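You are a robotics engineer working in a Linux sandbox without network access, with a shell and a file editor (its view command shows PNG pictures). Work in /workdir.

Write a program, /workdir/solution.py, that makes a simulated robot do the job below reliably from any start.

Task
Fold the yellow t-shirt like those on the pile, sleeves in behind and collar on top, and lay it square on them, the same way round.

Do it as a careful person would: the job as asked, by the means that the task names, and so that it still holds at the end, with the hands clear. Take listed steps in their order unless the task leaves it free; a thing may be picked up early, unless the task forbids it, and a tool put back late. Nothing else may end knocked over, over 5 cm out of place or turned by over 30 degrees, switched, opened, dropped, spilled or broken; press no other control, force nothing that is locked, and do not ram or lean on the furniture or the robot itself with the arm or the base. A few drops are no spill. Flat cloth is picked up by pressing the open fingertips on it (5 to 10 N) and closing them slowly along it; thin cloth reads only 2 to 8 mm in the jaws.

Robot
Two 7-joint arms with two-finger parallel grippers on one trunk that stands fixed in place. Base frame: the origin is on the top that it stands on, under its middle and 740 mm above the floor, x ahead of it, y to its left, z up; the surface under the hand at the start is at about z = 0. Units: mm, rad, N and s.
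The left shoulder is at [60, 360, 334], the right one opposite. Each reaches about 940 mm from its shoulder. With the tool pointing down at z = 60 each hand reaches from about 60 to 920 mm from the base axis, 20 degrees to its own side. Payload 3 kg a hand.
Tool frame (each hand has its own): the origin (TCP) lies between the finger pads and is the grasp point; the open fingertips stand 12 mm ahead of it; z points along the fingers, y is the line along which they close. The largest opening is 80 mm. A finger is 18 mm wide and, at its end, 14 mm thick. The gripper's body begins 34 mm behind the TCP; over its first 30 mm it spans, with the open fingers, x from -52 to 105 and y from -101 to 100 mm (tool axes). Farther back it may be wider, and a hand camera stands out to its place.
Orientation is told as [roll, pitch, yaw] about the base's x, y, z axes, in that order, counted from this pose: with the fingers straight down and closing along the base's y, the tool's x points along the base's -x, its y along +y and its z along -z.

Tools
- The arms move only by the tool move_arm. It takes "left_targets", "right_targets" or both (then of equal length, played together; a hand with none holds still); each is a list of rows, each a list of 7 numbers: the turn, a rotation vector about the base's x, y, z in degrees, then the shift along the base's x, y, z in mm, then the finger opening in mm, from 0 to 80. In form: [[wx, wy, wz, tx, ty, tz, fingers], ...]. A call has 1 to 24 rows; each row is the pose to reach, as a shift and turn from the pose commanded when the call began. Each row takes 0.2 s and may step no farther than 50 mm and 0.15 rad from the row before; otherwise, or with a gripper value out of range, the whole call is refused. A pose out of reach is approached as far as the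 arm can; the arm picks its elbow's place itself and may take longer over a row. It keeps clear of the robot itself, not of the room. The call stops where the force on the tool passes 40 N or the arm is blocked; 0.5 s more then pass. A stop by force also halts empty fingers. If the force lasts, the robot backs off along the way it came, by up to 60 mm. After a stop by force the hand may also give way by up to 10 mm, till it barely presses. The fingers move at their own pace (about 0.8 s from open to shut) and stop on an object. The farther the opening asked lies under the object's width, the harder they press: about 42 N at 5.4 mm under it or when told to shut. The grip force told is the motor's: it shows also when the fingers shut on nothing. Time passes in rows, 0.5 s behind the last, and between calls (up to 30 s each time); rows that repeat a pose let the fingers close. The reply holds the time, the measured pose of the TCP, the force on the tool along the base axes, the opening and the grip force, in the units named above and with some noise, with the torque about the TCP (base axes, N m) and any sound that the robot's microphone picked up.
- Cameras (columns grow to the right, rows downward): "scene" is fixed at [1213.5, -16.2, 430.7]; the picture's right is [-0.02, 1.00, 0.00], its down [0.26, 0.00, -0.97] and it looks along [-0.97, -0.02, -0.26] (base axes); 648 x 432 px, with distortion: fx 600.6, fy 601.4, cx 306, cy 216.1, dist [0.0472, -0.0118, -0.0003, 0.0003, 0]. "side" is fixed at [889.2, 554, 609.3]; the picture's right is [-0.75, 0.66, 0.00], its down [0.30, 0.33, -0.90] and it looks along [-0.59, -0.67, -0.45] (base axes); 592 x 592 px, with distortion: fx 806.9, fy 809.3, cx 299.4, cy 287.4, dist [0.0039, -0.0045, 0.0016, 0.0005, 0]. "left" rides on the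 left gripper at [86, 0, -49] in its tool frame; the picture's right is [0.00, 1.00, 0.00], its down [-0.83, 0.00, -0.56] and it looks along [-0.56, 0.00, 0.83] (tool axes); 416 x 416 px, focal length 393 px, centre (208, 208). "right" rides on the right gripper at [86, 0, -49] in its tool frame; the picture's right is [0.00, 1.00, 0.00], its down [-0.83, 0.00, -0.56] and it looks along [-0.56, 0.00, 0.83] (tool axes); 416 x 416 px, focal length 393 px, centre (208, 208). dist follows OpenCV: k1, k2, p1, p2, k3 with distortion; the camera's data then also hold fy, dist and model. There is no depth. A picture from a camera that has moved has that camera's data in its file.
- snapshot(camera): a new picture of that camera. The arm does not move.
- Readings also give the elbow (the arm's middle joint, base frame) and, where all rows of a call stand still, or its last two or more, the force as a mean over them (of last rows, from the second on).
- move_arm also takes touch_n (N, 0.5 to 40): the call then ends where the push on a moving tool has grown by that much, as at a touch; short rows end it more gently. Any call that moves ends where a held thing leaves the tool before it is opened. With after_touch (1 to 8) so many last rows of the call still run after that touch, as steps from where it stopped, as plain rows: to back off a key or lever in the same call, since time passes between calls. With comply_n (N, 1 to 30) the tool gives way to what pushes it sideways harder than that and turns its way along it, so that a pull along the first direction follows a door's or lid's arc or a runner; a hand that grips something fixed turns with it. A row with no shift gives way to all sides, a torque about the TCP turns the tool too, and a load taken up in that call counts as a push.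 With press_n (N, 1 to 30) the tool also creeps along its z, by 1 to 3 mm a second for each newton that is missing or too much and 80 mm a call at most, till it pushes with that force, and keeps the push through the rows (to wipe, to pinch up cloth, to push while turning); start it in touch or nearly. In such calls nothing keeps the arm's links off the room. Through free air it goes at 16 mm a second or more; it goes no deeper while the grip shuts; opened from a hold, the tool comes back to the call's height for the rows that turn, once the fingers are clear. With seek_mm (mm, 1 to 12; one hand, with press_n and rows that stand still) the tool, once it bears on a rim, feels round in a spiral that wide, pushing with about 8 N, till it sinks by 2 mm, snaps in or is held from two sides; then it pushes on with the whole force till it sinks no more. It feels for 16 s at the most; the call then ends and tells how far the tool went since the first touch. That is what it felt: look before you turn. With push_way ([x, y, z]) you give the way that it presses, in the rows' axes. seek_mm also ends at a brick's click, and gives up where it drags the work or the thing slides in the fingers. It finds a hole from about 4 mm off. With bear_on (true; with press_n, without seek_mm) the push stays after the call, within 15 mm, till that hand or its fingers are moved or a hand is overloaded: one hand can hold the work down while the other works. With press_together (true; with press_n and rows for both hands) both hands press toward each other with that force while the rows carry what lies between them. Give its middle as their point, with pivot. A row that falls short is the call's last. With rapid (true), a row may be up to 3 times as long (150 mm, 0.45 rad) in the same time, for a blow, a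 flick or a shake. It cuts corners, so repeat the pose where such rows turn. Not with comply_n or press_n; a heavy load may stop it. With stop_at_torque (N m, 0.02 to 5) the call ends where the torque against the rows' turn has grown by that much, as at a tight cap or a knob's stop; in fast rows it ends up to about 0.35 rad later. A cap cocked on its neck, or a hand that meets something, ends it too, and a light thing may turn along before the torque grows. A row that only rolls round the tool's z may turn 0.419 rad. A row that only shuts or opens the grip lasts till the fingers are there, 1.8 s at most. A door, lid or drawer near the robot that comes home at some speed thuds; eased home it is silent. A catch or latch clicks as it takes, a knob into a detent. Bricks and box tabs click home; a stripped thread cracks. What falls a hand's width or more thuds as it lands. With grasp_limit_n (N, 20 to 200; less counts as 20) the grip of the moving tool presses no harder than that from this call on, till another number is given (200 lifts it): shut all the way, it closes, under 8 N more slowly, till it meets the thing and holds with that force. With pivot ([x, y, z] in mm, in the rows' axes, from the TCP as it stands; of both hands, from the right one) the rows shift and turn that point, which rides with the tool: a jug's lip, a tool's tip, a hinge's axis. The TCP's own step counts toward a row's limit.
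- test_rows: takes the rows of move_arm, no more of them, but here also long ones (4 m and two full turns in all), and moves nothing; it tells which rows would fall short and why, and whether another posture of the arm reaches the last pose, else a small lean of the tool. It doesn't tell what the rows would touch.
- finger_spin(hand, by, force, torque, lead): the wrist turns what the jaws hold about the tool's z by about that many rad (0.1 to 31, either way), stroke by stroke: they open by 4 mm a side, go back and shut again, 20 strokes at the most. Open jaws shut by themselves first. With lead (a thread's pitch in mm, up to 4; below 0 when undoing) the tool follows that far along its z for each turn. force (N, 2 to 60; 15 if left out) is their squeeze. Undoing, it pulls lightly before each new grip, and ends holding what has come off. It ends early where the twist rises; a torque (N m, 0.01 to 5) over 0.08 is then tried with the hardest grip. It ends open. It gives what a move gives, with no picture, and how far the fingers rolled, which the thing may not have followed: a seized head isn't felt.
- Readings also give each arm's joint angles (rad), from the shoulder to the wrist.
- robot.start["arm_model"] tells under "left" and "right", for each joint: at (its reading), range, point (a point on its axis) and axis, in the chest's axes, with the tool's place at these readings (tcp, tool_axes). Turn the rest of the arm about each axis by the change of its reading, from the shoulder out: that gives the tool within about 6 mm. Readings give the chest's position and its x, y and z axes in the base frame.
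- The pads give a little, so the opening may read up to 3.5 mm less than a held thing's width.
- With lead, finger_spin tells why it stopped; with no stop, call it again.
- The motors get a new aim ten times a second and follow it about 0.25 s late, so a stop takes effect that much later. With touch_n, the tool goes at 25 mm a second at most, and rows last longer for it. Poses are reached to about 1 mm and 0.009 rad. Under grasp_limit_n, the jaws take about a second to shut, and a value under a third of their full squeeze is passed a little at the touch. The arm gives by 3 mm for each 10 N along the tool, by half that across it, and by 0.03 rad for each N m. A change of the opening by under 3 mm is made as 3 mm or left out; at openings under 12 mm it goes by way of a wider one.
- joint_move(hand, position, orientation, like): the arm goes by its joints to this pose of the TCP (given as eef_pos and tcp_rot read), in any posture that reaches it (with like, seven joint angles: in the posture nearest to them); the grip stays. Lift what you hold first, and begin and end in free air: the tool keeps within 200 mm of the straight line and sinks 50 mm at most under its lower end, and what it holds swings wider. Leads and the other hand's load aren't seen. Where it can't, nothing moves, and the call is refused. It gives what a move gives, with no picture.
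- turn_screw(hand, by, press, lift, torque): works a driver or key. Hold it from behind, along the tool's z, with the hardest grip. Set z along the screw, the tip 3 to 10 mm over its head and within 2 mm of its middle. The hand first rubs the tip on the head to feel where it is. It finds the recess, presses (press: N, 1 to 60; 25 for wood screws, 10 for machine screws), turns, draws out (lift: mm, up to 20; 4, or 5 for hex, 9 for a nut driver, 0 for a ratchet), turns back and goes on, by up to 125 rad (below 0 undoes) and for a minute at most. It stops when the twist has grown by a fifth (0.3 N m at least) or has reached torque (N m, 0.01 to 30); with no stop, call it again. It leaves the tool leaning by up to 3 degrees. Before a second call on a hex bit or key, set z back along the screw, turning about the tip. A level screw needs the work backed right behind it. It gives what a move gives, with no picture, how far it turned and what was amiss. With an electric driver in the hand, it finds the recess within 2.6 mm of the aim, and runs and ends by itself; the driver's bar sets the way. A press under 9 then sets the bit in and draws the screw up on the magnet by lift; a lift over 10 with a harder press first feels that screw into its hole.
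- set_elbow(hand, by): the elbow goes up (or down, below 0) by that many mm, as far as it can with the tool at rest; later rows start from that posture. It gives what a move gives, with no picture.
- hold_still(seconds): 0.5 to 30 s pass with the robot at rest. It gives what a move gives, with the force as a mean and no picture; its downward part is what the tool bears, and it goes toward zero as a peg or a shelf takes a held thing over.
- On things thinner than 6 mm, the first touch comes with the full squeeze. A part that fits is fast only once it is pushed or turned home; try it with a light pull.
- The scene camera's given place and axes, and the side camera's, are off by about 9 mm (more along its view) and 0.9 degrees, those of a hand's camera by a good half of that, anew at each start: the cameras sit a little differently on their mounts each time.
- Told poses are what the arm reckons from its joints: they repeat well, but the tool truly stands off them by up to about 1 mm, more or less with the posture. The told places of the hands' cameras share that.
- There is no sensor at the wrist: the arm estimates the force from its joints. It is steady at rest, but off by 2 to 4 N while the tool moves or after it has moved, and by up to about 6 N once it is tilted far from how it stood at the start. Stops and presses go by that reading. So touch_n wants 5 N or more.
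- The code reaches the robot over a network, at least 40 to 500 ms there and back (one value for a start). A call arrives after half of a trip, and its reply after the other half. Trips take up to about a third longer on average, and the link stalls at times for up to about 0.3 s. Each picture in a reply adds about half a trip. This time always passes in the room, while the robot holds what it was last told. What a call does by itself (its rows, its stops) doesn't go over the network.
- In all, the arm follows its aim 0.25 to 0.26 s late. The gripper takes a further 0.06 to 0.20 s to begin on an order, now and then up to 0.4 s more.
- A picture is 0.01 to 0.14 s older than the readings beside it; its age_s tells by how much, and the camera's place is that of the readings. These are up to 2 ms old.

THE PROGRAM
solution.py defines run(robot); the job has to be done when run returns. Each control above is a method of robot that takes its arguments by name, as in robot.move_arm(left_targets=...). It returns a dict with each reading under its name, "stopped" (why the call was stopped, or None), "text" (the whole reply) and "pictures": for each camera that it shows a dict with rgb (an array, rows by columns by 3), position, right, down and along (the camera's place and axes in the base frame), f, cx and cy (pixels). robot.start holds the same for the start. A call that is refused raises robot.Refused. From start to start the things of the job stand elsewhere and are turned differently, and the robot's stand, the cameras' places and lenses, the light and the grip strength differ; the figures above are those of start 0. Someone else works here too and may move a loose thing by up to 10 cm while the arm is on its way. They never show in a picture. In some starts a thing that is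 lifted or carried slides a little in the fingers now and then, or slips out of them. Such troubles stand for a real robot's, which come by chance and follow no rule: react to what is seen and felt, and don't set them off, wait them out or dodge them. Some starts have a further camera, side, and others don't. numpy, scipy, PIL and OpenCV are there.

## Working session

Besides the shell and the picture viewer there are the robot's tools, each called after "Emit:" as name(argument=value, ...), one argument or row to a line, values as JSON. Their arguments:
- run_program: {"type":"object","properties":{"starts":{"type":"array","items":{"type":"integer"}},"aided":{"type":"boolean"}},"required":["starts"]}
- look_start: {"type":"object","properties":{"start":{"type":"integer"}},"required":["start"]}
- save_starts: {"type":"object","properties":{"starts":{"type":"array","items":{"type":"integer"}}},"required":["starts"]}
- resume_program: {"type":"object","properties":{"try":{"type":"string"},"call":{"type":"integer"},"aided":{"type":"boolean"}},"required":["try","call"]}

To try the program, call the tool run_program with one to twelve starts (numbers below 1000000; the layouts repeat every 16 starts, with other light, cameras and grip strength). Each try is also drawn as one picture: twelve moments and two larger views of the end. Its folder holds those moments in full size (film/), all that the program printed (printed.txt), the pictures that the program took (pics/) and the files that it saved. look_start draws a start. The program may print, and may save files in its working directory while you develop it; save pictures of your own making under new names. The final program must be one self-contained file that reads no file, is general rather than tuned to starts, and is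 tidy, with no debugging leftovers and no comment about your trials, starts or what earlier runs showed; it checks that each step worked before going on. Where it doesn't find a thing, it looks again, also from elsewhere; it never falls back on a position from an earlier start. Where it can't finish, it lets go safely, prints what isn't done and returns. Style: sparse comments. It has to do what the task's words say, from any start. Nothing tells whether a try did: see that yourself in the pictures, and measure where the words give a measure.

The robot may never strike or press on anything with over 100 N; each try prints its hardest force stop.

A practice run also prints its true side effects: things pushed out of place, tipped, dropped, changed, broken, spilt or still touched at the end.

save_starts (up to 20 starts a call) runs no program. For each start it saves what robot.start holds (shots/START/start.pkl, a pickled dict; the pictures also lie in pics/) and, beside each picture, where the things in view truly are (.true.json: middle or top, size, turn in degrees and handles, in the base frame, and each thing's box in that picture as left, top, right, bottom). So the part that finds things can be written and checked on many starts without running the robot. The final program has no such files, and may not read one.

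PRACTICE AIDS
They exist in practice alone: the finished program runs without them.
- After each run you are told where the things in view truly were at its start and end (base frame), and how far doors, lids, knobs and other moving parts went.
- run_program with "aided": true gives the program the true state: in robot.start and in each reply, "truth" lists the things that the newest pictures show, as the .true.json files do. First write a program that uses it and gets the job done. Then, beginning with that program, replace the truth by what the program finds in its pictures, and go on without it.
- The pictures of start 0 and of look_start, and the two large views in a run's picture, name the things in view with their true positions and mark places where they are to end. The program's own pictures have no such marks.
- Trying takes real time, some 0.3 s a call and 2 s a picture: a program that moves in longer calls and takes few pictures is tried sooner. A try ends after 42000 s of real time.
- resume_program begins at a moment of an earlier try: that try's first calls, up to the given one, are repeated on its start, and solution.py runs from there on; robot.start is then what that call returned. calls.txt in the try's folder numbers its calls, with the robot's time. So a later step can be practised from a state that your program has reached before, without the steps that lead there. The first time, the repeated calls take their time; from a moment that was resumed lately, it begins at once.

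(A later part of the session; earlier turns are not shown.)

View /workdir/view/m0.png

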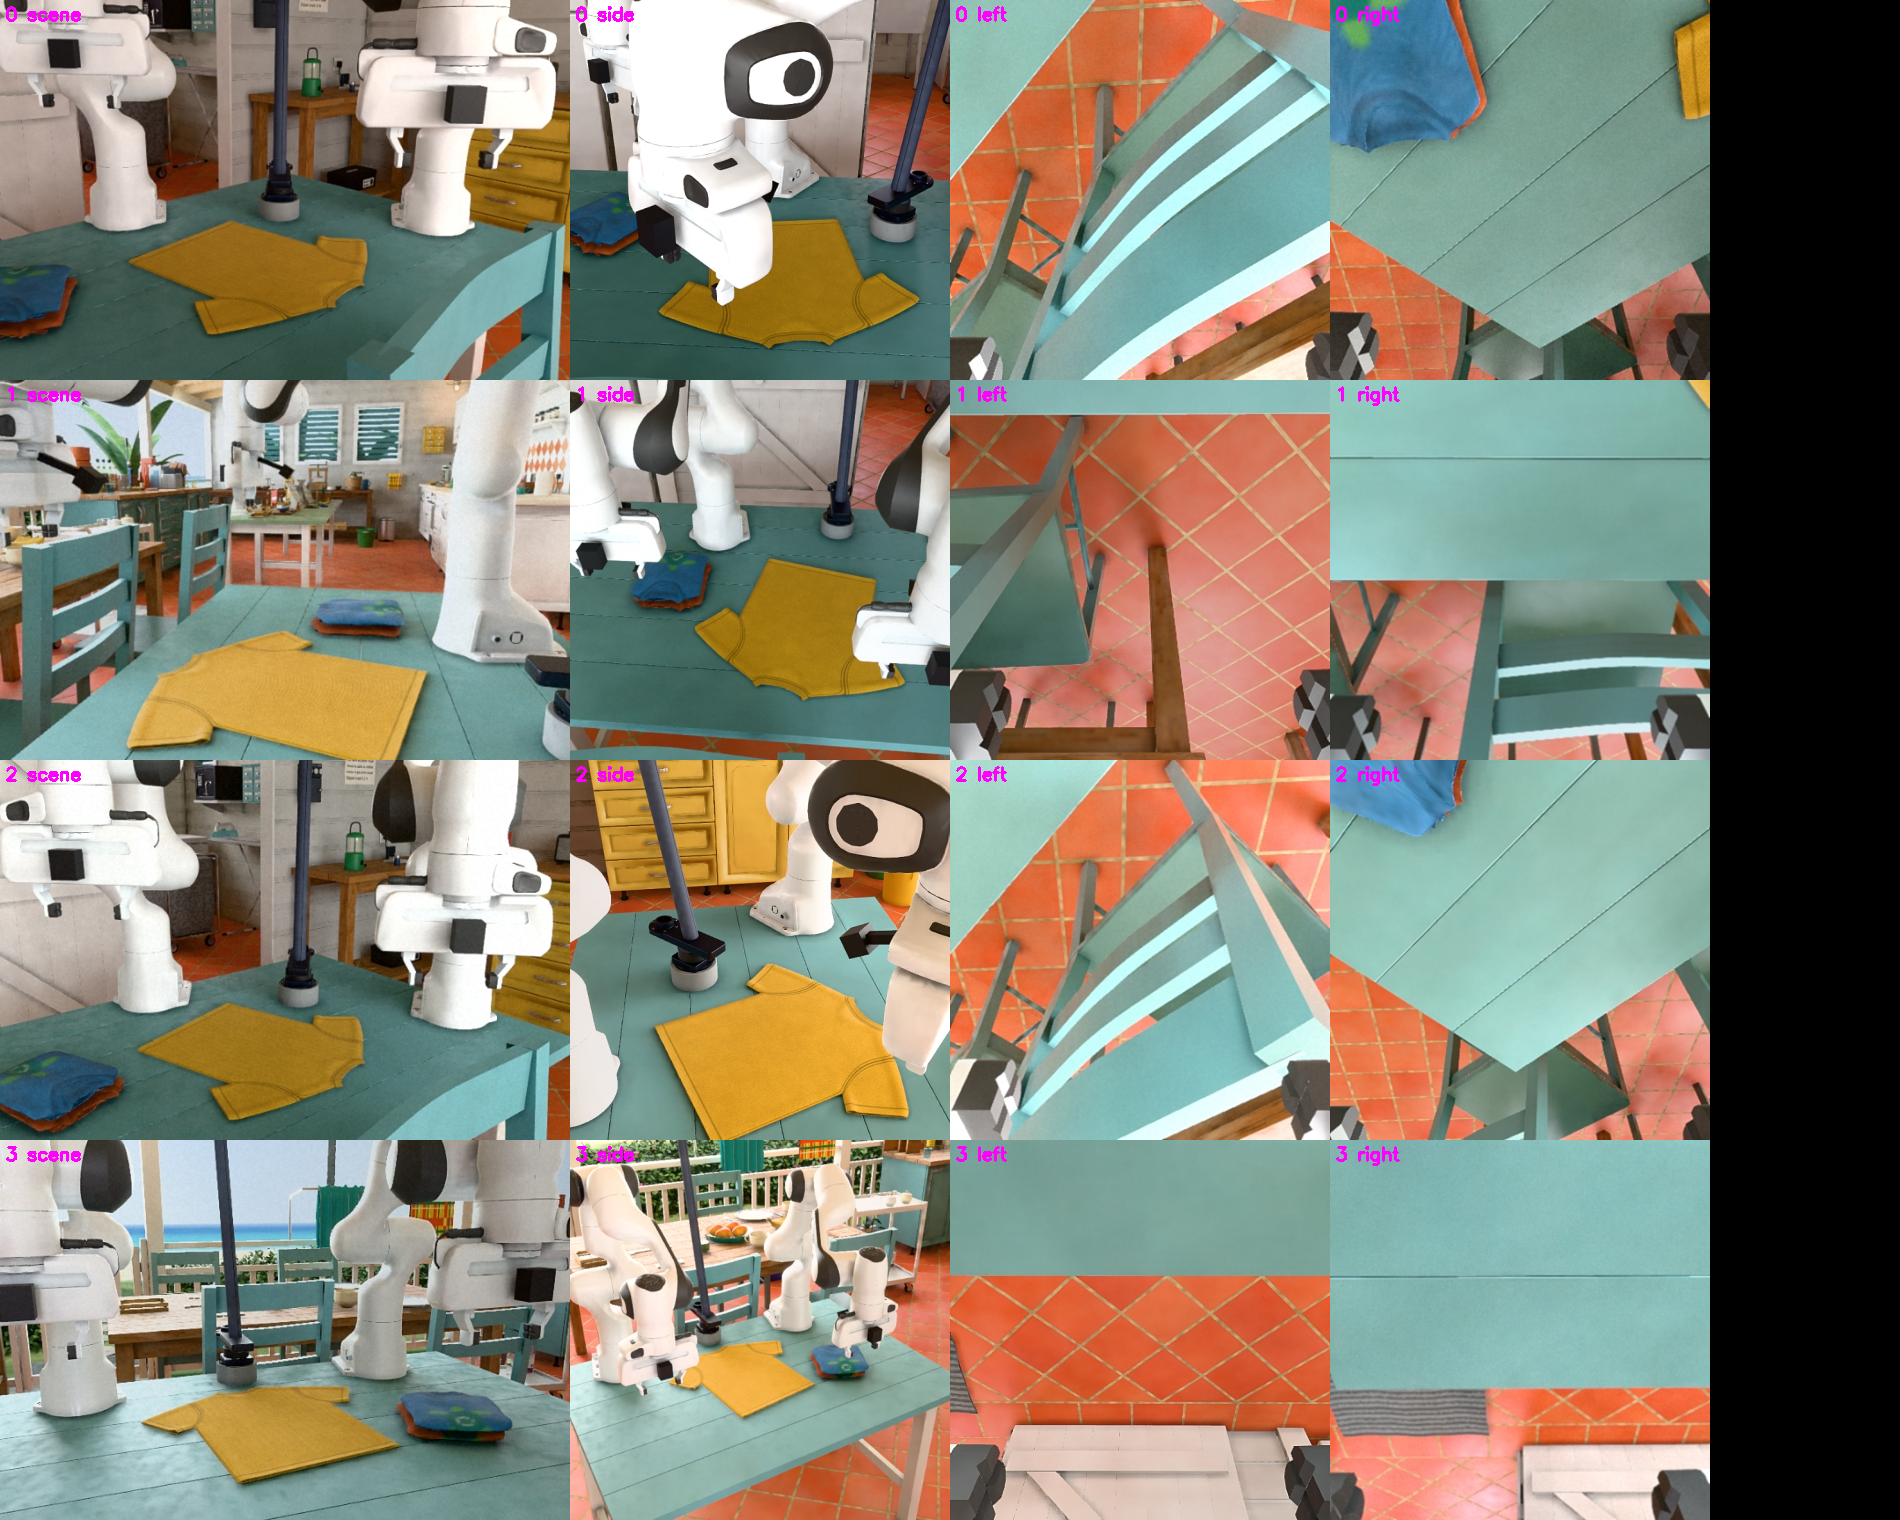

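View /workdir/view/m1.png

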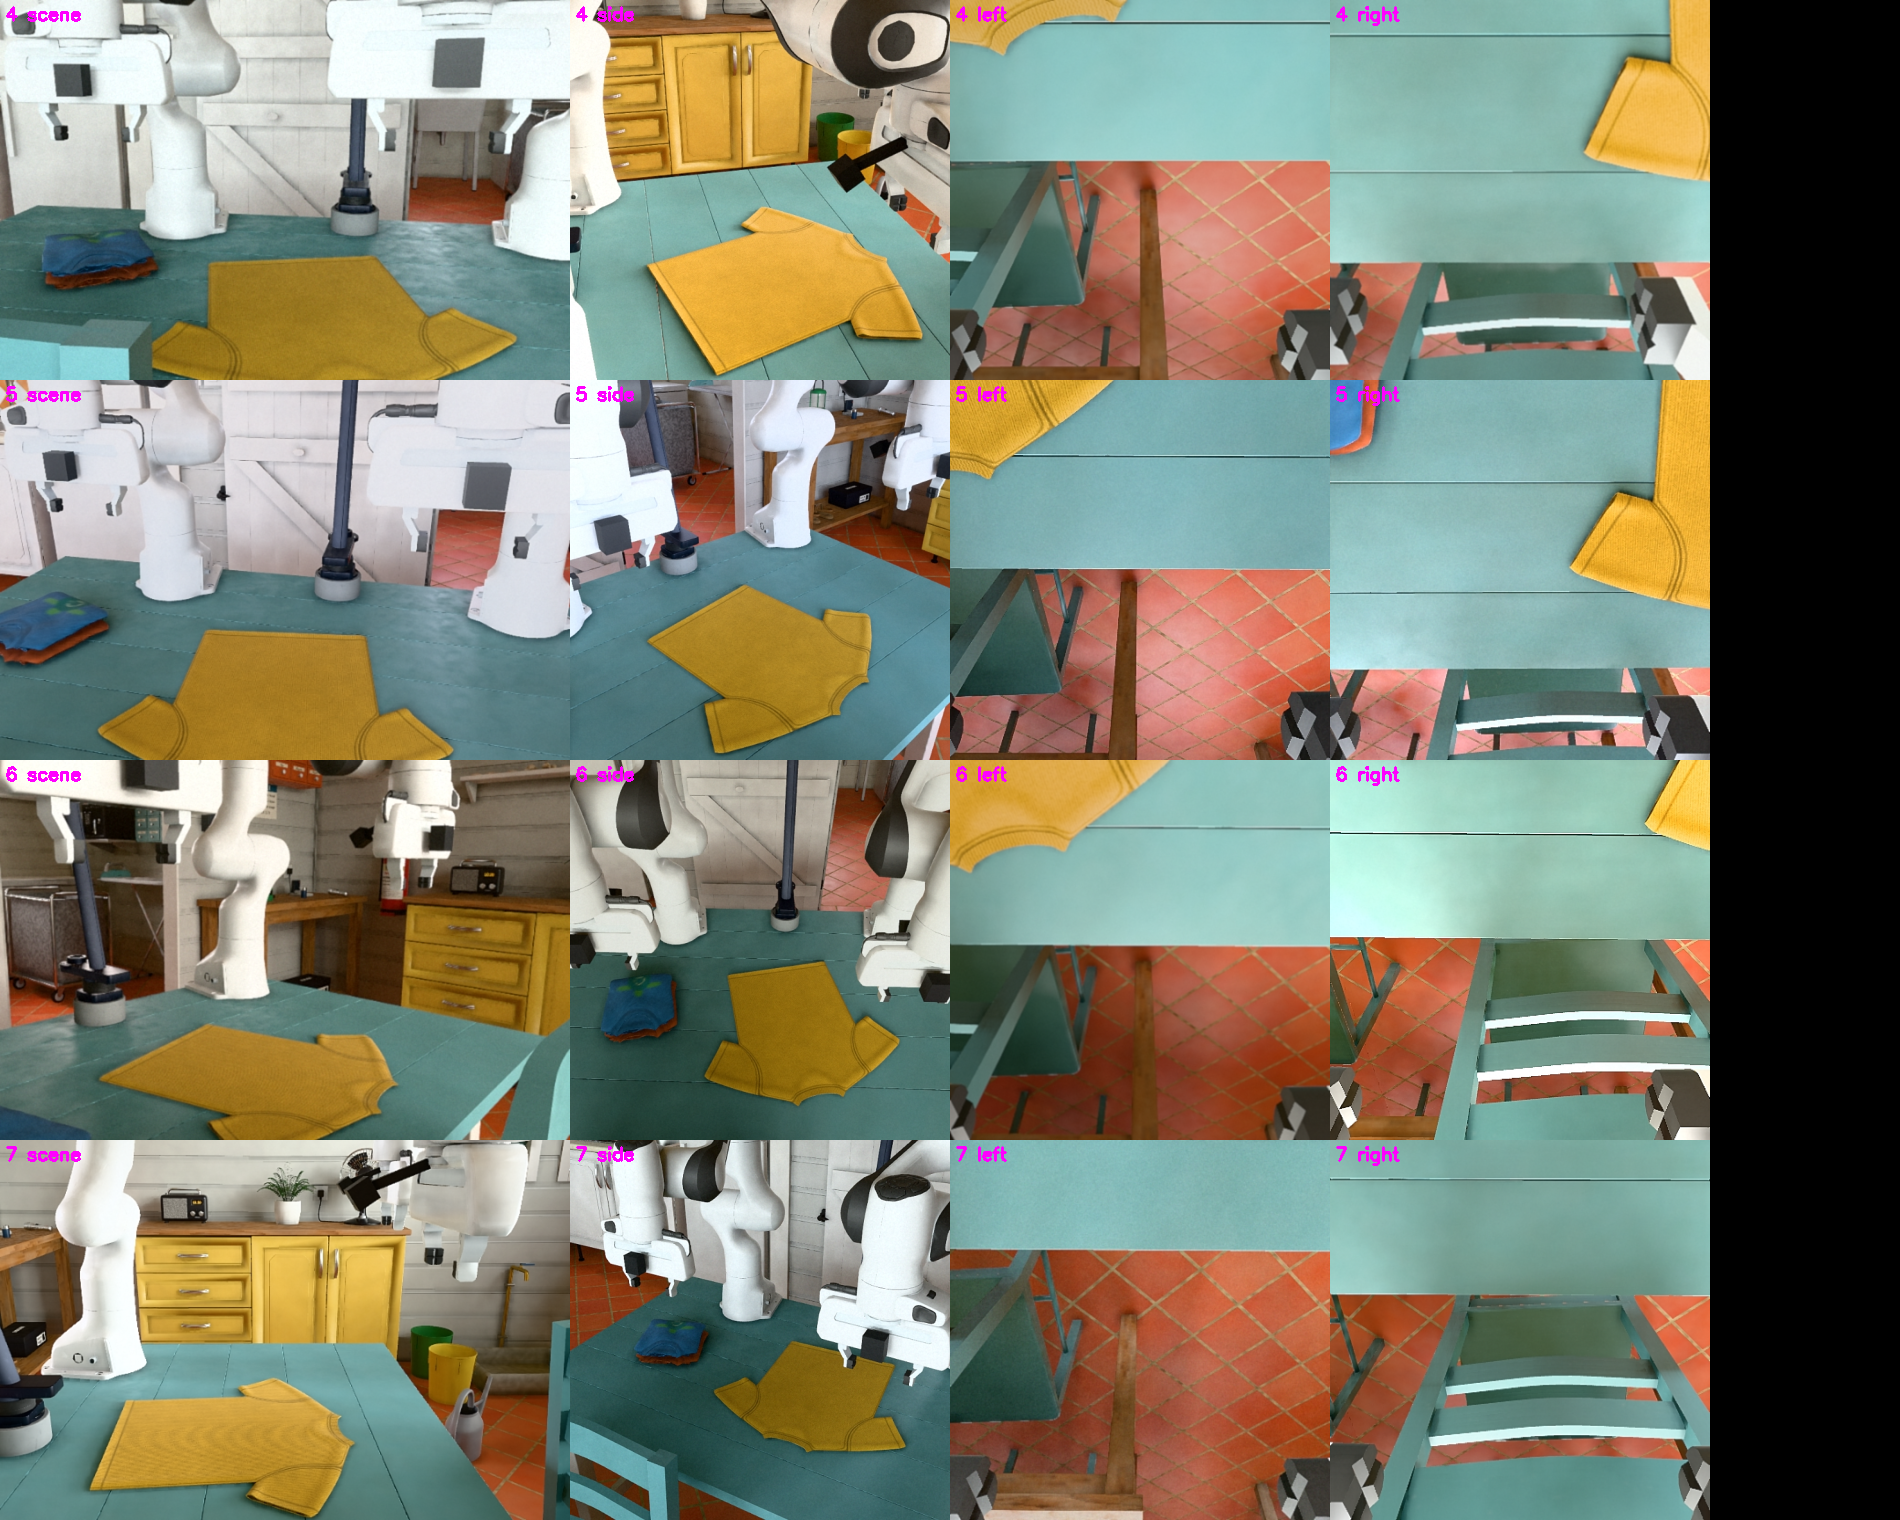

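View /workdir/view/m2.png

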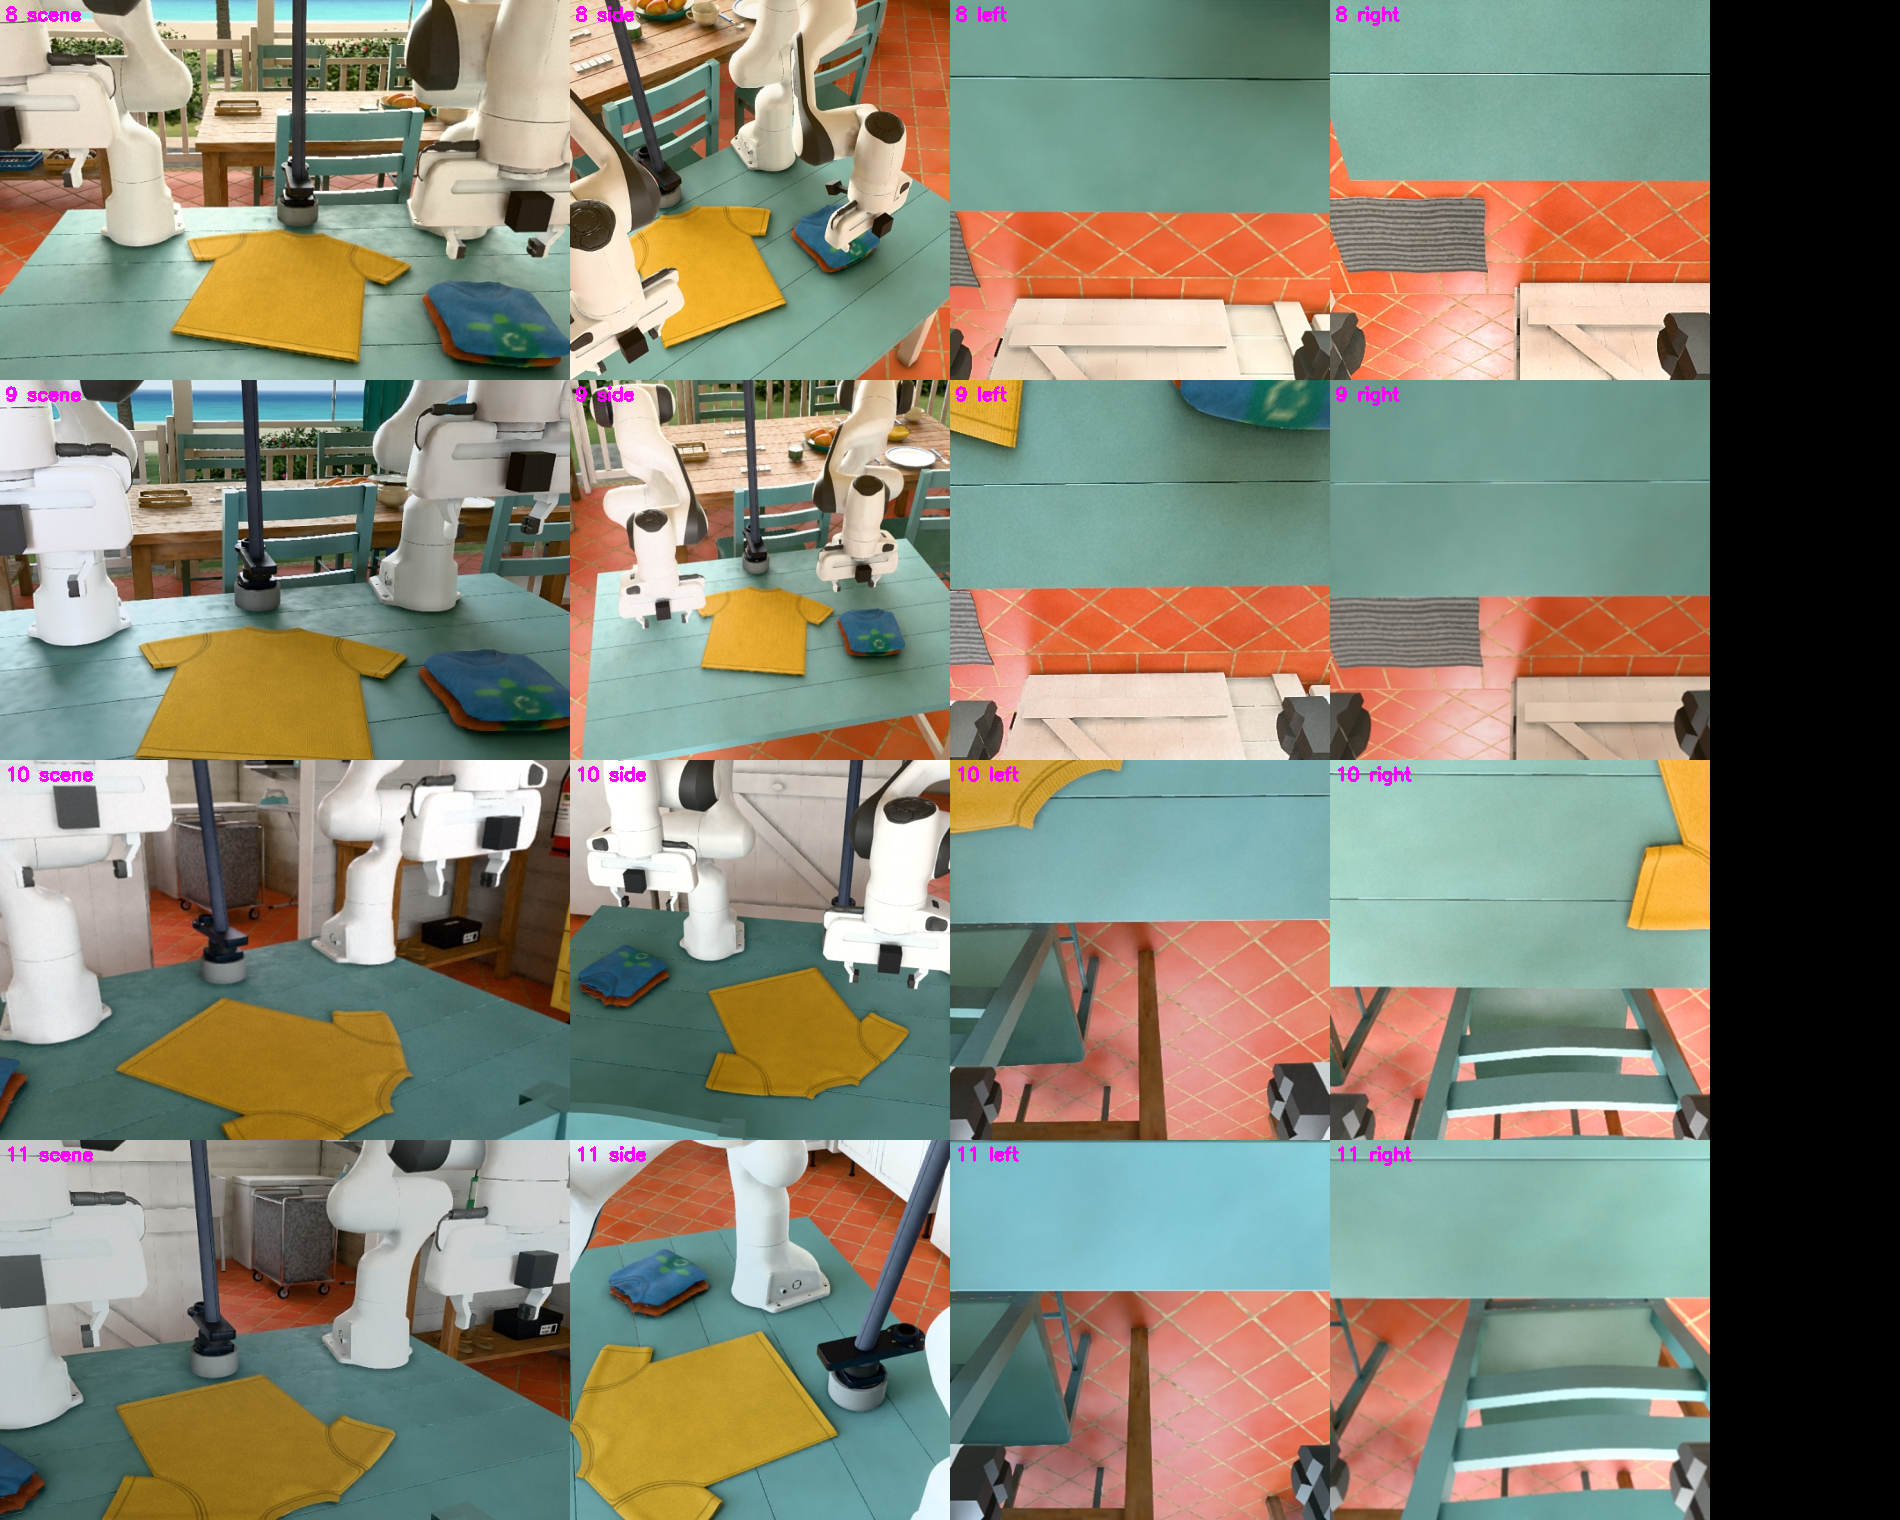

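View /workdir/view/m3.png

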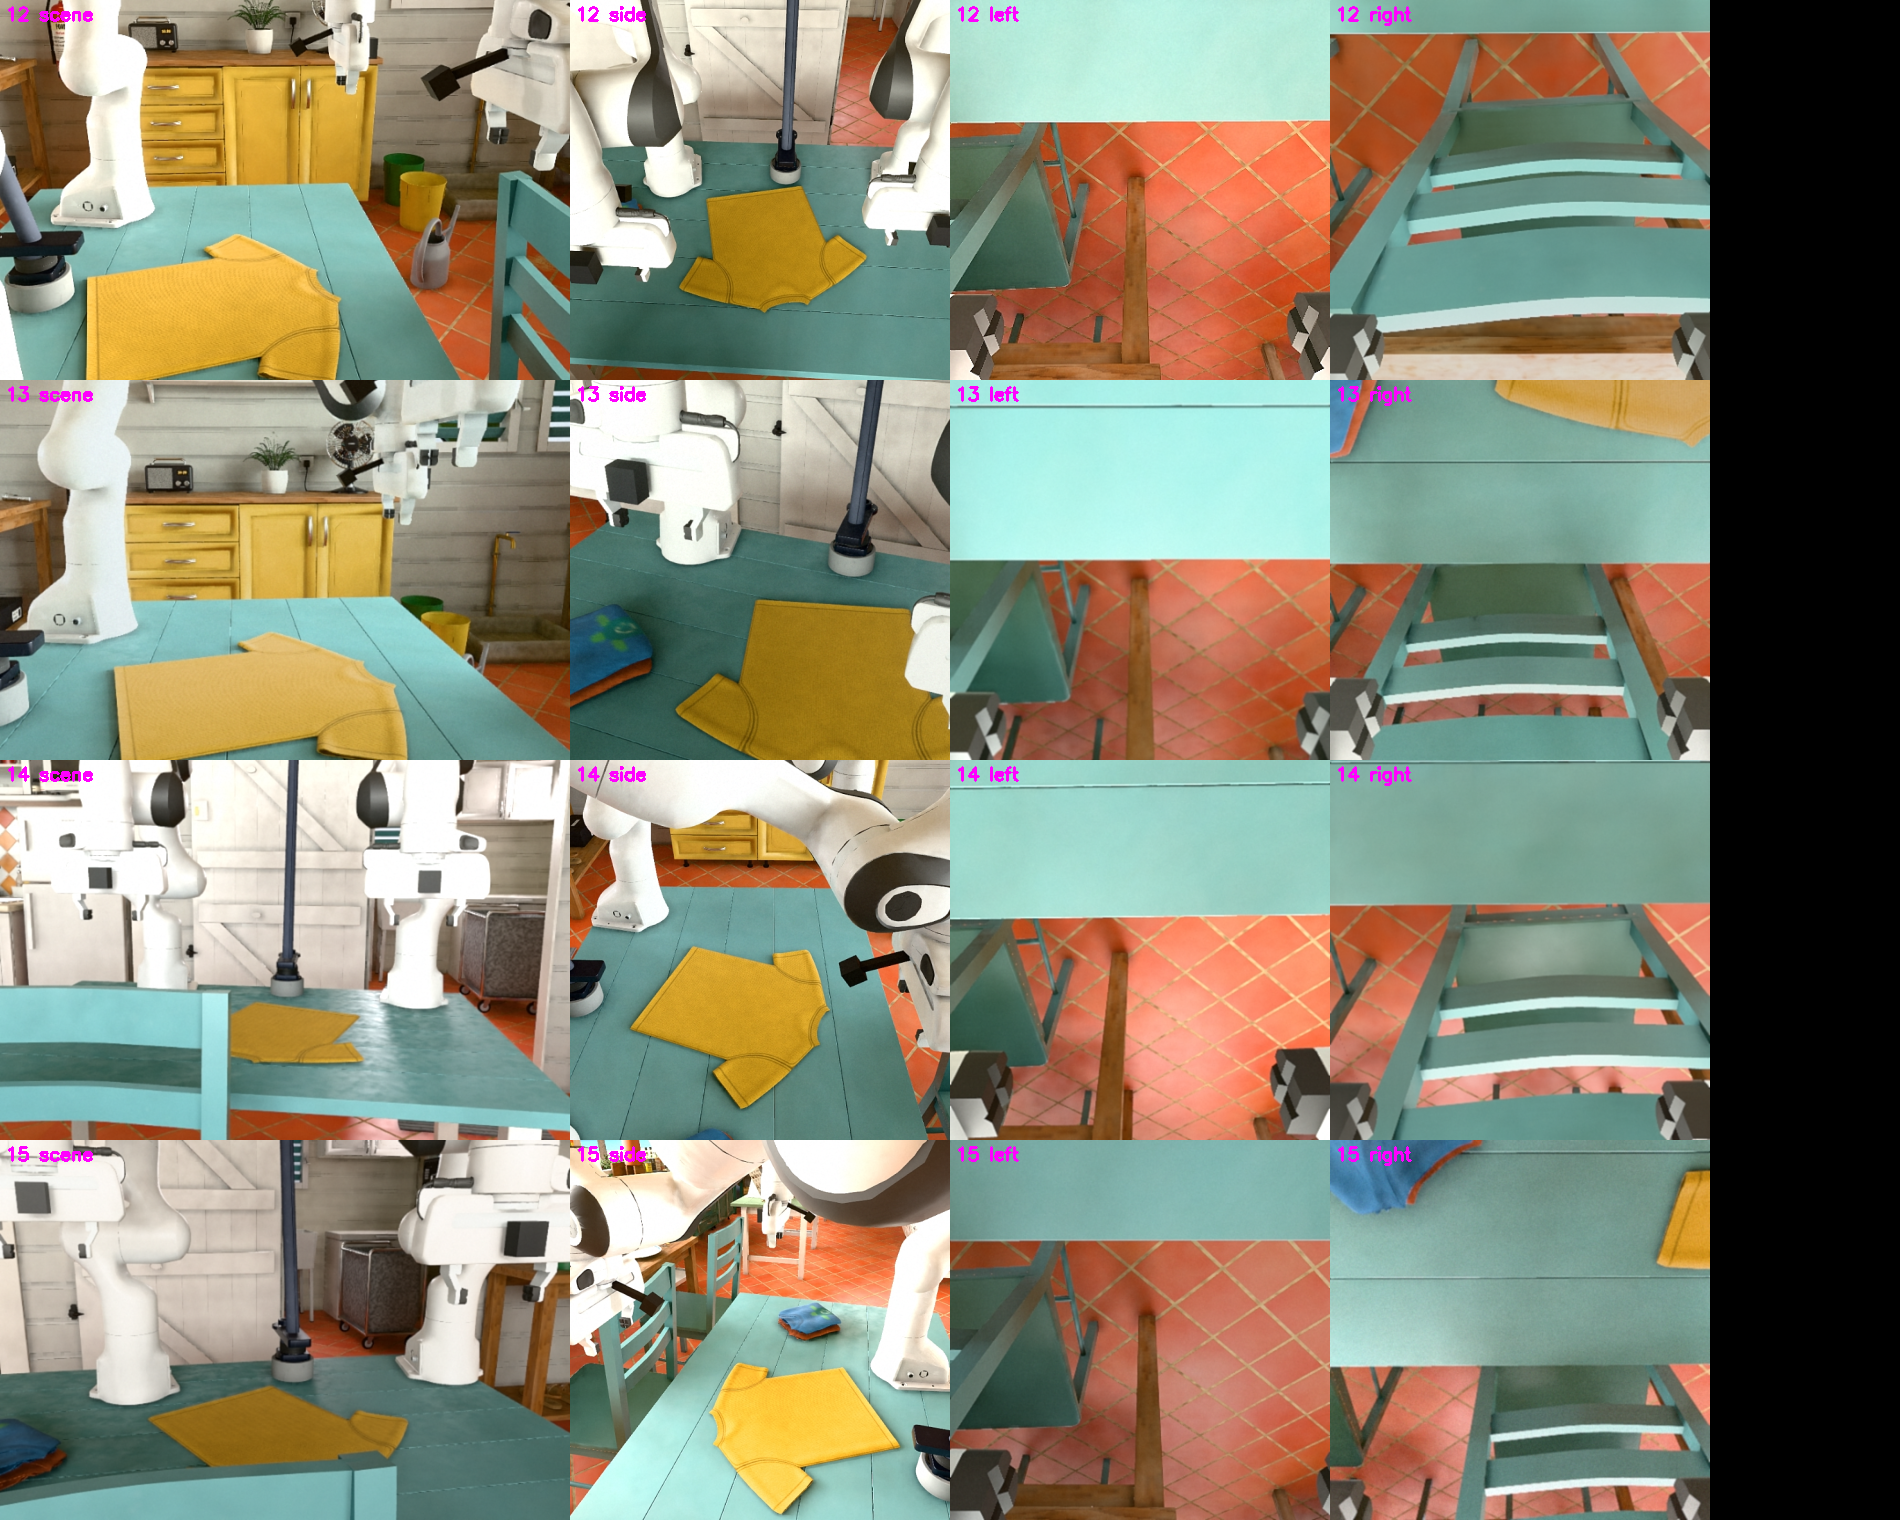

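```bash
cd /workdir; mkdir -p dev; cat > dev/lib0.py <<'E'
import time, pickle
import numpy as np, cv2
from scipy.spatial.transform import Rotation as Rot, Slerp

HANDS = ("left", "right")
DOWN = np.diag([-1.0, 1.0, -1.0])

def rz(a): return Rot.from_euler("z", a, degrees=True).as_matrix()
def ori(yaw, pitch=0.0, roll=0.0):
    return Rot.from_euler("xyz", [roll, pitch, yaw], degrees=True).as_matrix() @ DOWN

class Bot:
    def __init__(s, robot):
        s.r = robot; s.last = robot.start
        s.grip = {h: float(np.clip(robot.start[h + "_opening"], 0, 80)) for h in HANDS}
        for h in HANDS:
            if robot.start[h + "_gripper_force"] > 5: s.grip[h] = 0.0
        s.n = 0
    def pose(s, h):
        return np.array(s.last[h + "_eef_pos"], float), Rot.from_euler("xyz", s.last[h + "_tcp_rot"]).as_matrix() @ DOWN
    def rows(s, h, poses):
        p0, R0 = s.pose(h)
        return [[*map(float, Rot.from_matrix(R @ R0.T).as_rotvec(degrees=True)), *map(float, p - p0), float(g)] for p, R, g in poses]
    def play(s, paths, **kw):
        n = max(len(v) for v in paths.values())
        paths = {h: list(v) + [v[-1]] * (n - len(v)) for h, v in paths.items()}
        for i in range(0, n, 24):
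            t = time.time()
            s.last = s.r.move_arm(**{h + "_targets": s.rows(h, v[i:i + 24]) for h, v in paths.items()}, **kw)
            for h, v in paths.items(): s.grip[h] = v[i:i + 24][-1][2]
            s.show(f"play {len(paths[h][i:i+24])} rows {time.time()-t:.1f}s {kw}")
            if s.last["stopped"]: break
        return s.last["stopped"]
    def show(s, tag):
        l = s.last
        print(tag, "t=%.1f" % l["time"], "stopped:", l["stopped"])
        for h in HANDS:
            print("    ", h, l[h + "_eef_pos"], np.round(np.degrees(l[h + "_tcp_rot"]), 1), "F", l[h + "_wrist_force"], "open", l[h + "_opening"], l[h + "_gripper_force"], "q", np.round(l[h + "_joint angles"], 2))
    def line(s, goals, step=45.0, turn=0.13, n=1):
        st = {h: s.pose(h) for h in goals}
        gl = {}
        for h, (p, R, g) in goals.items():
            p = st[h][0] if p is None else np.array(p, float); R = st[h][1] if R is None else R
            g = s.grip[h] if g is None else g
            gl[h] = (p, R, g)
            n = max(n, int(np.ceil(np.linalg.norm(p - st[h][0]) / step)), int(np.ceil(Rot.from_matrix(R @ st[h][1].T).magnitude() / turn)))
        out = {}
        for h, (p, R, g) in gl.items():
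            rv = Rot.from_matrix(R @ st[h][1].T).as_rotvec()
            out[h] = [(st[h][0] + (p - st[h][0]) * k / n, Rot.from_rotvec(rv * k / n).as_matrix() @ st[h][1], g) for k in range(1, n + 1)]
        return out
    def go(s, goals, step=45.0, turn=0.13, n=1, **kw):
        return s.play(s.line(goals, step, turn, n), **kw)
    def snap(s, cam, name=None):
        t = time.time()
        r = s.r.snapshot(camera=cam)
        p = r["pictures"][cam]
        s.n += 1
        name = name or f"s{s.n:02d}"
        cv2.imwrite(f"{name}_{cam}.png", p["rgb"][..., ::-1])
        pickle.dump(dict(p), open(f"{name}_{cam}.pkl", "wb"))
        print("snap", name, cam, "%.1fs" % (time.time() - t), [t for t in r.get("truth", []) if "yellow" in t["name"]] if isinstance(r.get("truth"), list) else r.get("truth"))
        return p

def truth(robot):
    t = robot.start["truth"]
    return t["things"] if isinstance(t, dict) else t

class Frame:
    def __init__(s, o, d):
        s.o = np.array(o[:2], float); s.d = np.array(d[:2], float) / np.linalg.norm(d[:2]); s.n = np.array([-s.d[1], s.d[0]])
        s.yaw = np.degrees(np.arctan2(s.d[1], s.d[0]))
    def __call__(s, u, v, z=0.0):
        return np.array([*(s.o + u * s.d + v * s.n), z])
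E
cat > dev/e1.py <<'E'

def run(robot):
    import os
    print(os.getcwd(), os.listdir('.'))
    print(robot.start["truth"])
    b = Bot(robot)
    sh = [t for t in truth(robot) if "yellow" in t["name"]][0]
    c = np.array(sh["own_corners"]); o = (c[0] + c[1]) / 2
    F = Frame(o, np.array(sh["neck"]) - o)
    b.go({"left": (F(300, 0, 480), ori(0, 30), 80), "right": ([400, -400, 350], ori(0, 20), 80)})
    print(b.last["text"]); print(b.last.keys(), list(b.last["pictures"].keys()))
    b.snap("left"); b.snap("right")
    b.go({"left": (F(305, 195, 60), ori(F.yaw), 40)})
    b.go({"left": (F(305, 195, 24), None, 40)})
    b.snap("left")
    b.go({"left": (F(305, 195, 5), None, 40)}, step=4, touch_n=6)
    print(b.last["text"])
    b.go({"left": (None, None, 40)}, n=4, press_n=8)
    print(b.last["text"])
    p, R = b.pose("left")
    b.play({"left": [(p, R, g) for g in np.linspace(36, 0, 10)] + [(p, R, 0)] * 2}, press_n=8)
    print(b.last["text"])
    b.snap("left"); b.snap("side")
    b.go({"left": (F(305, 165, 80), None, 0)}, step=15)
    b.snap("left"); b.snap("side"); b.snap("scene")
    b.go({"left": (F(305, 90, 115), None, 0)}, step=15)
    b.go({"left": (F(305, 10, 80), None, 0)}, step=15)
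    b.go({"left": (F(305, -15, 30), None, 0)}, step=15)
    b.snap("side"); b.snap("scene")
    b.go({"left": (None, None, 40)}, n=3)
    b.go({"left": (F(305, -15, 100), None, 40)}, step=25)
    b.go({"left": (F(300, 0, 480), ori(0, 30), 80)})
    b.snap("left"); b.snap("side"); b.snap("scene")
E
cat dev/lib0.py dev/e1.py > solution.py
```

```text
(no output)
```

Emit:
run_program(
  starts=[7],
  aided=true,
)

```text
start 7: the program ran to its end; ended at 39 s after 26 calls; force stops 0; side effects: none; picture: runs/003_start7/film.png
truly, at the start (base frame, mm): yellow t-shirt middle [353.0, 19.0, 2.0], its own corners (two of the hem, then the upper outer ends) [[159.0, -145.0, 2.0], [138.0, 155.0, 3.0], [438.0, 256.0, 3.0], [470.0, -203.0, 3.0]], the middle of its top edge [532.0, 32.0, 2.0], 100% lying open; folded t-shirt middle [340.0, -435.0, 30.0], turned -68.0 degrees; folded t-shirt middle [342.0, -424.0, 10.0], turned -71.0 degrees
truly, at the end (base frame, mm): yellow t-shirt middle [362.0, 4.0, 5.0], its own corners (two of the hem, then the upper outer ends) [[169.0, -134.0, 2.0], [192.0, 155.0, 3.0], [455.0, 32.0, 12.0], [480.0, -185.0, 2.0]], the middle of its top edge [535.0, 52.0, 2.0], 79% lying open; folded t-shirt middle [340.0, -435.0, 30.0], turned -68.0 degrees; folded t-shirt middle [342.0, -424.0, 10.0], turned -71.0 degrees
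169.0, -134.0, 2.0], [471.0, -194.0, 2.0], [544.0, 103.0, 2.0], [192.0, 155.0, 3.0]], 'top_z': 30.0, 'own_corners': [[169.0, -134.0, 2.0], [192.0, 155.0, 3.0], [456.0, 28.0, 14.0], [480.0, -185.0, 2.0]], 'lies_open': 0.79, 'neck': [535.0, 52.0, 2.0]}]
snap s10 scene 5.1s [{'name': 'yellow t-shirt', 'centre': [362.0, 3.0, 5.0], 'corners': [[169.0, -134.0, 2.0], [471.0, -194.0, 2.0], [544.0, 103.0, 2.0], [192.0, 155.0, 3.0]], 'top_z': 30.0, 'own_corners': [[169.0, -134.0, 2.0], [192.0, 155.0, 3.0], [457.0, 28.0, 14.0], [480.0, -185.0, 2.0]], 'lies_open': 0.79, 'neck': [535.0, 52.0, 2.0]}]
play 3 rows 12.3s {} t=33.1 stopped: None
     left [454.6, 11.7, 30.1] [-0.3  0.5  3.9] F [1.1, 1.4, 1.1] open 40.5 0.2 q [ 0.57  0.52  0.13  2.27 -0.16  0.36  0.9 ]
     right [399.9, -399.4, 350.5] [ 0.  20.1  0.1] F [0.7, 2.5, 1.7] open 79.9 0.1 q [-0.01 -0.42 -0.08  2.41 -0.06  1.5  -0.06]
play 3 rows 7.3s {} t=34.6 stopped: None
     left [453.6, 11.9, 99.8] [-0.3  0.4  3.9] F [0.9, 0.9, -0.8] open 40.5 0.0 q [ 0.53  0.34  0.18  2.31 -0.11  0.5   0.86]
     right [399.9, -399.4, 350.5] [ 0.1 20.1  0.1] F [0.7, 2.5, 1.2] open 79.9 0.1 q [-0.01 -0.42 -0.08  2.41 -0.06  1.5  -0.06]
play 9 rows 2.3s {} t=37.3 stopped: None
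     left [447.5, 25.4, 479.9] [ 0.3 29.8 -0.1] F [0.9, 0.9, -0.2] open 79.9 0.0 q [0.38 0.14 0.23 1.49 0.27 1.94 0.65]
     right [399.9, -399.4, 350.6] [ 0.  20.1  0.1] F [1.0, 1.8, 1.0] open 79.9 0.1 q [-0.01 -0.42 -0.08  2.41 -0.06  1.5  -0.06]
snap s11 left 0.9s [{'name': 'yellow t-shirt', 'centre': [362.0, 4.0, 5.0], 'corners': [[169.0, -134.0, 2.0], [471.0, -193.0, 2.0], [544.0, 103.0, 2.0], [192.0, 155.0, 3.0]], 'top_z': 33.0, 'own_corners': [[169.0, -134.0, 2.0], [192.0, 155.0, 3.0], [455.0, 32.0, 12.0], [480.0, -185.0, 2.0]], 'lies_open': 0.79, 'neck': [535.0, 52.0, 2.0]}]
snap s12 side 1.3s [{'name': 'yellow t-shirt', 'centre': [362.0, 4.0, 5.0], 'corners': [[169.0, -134.0, 2.0], [471.0, -193.0, 2.0], [544.0, 103.0, 2.0], [192.0, 155.0, 3.0]], 'top_z': 33.0, 'own_corners': [[169.0, -134.0, 2.0], [192.0, 155.0, 3.0], [455.0, 32.0, 12.0], [480.0, -185.0, 2.0]], 'lies_open': 0.79, 'neck': [535.0, 52.0, 2.0]}]
snap s13 scene 1.1s [{'name': 'yellow t-shirt', 'centre': [362.0, 4.0, 5.0], 'corners': [[169.0, -134.0, 2.0], [471.0, -193.0, 2.0], [544.0, 103.0, 2.0], [192.0, 155.0, 3.0]], 'top_z': 33.0, 'own_corners': [[169.0, -134.0, 2.0], [192.0, 155.0, 3.0], [455.0, 32.0, 12.0], [480.0, -185.0, 2.0]], 'lies_open': 0.79, 'neck': [535.0, 52.0, 2.0]}]
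```

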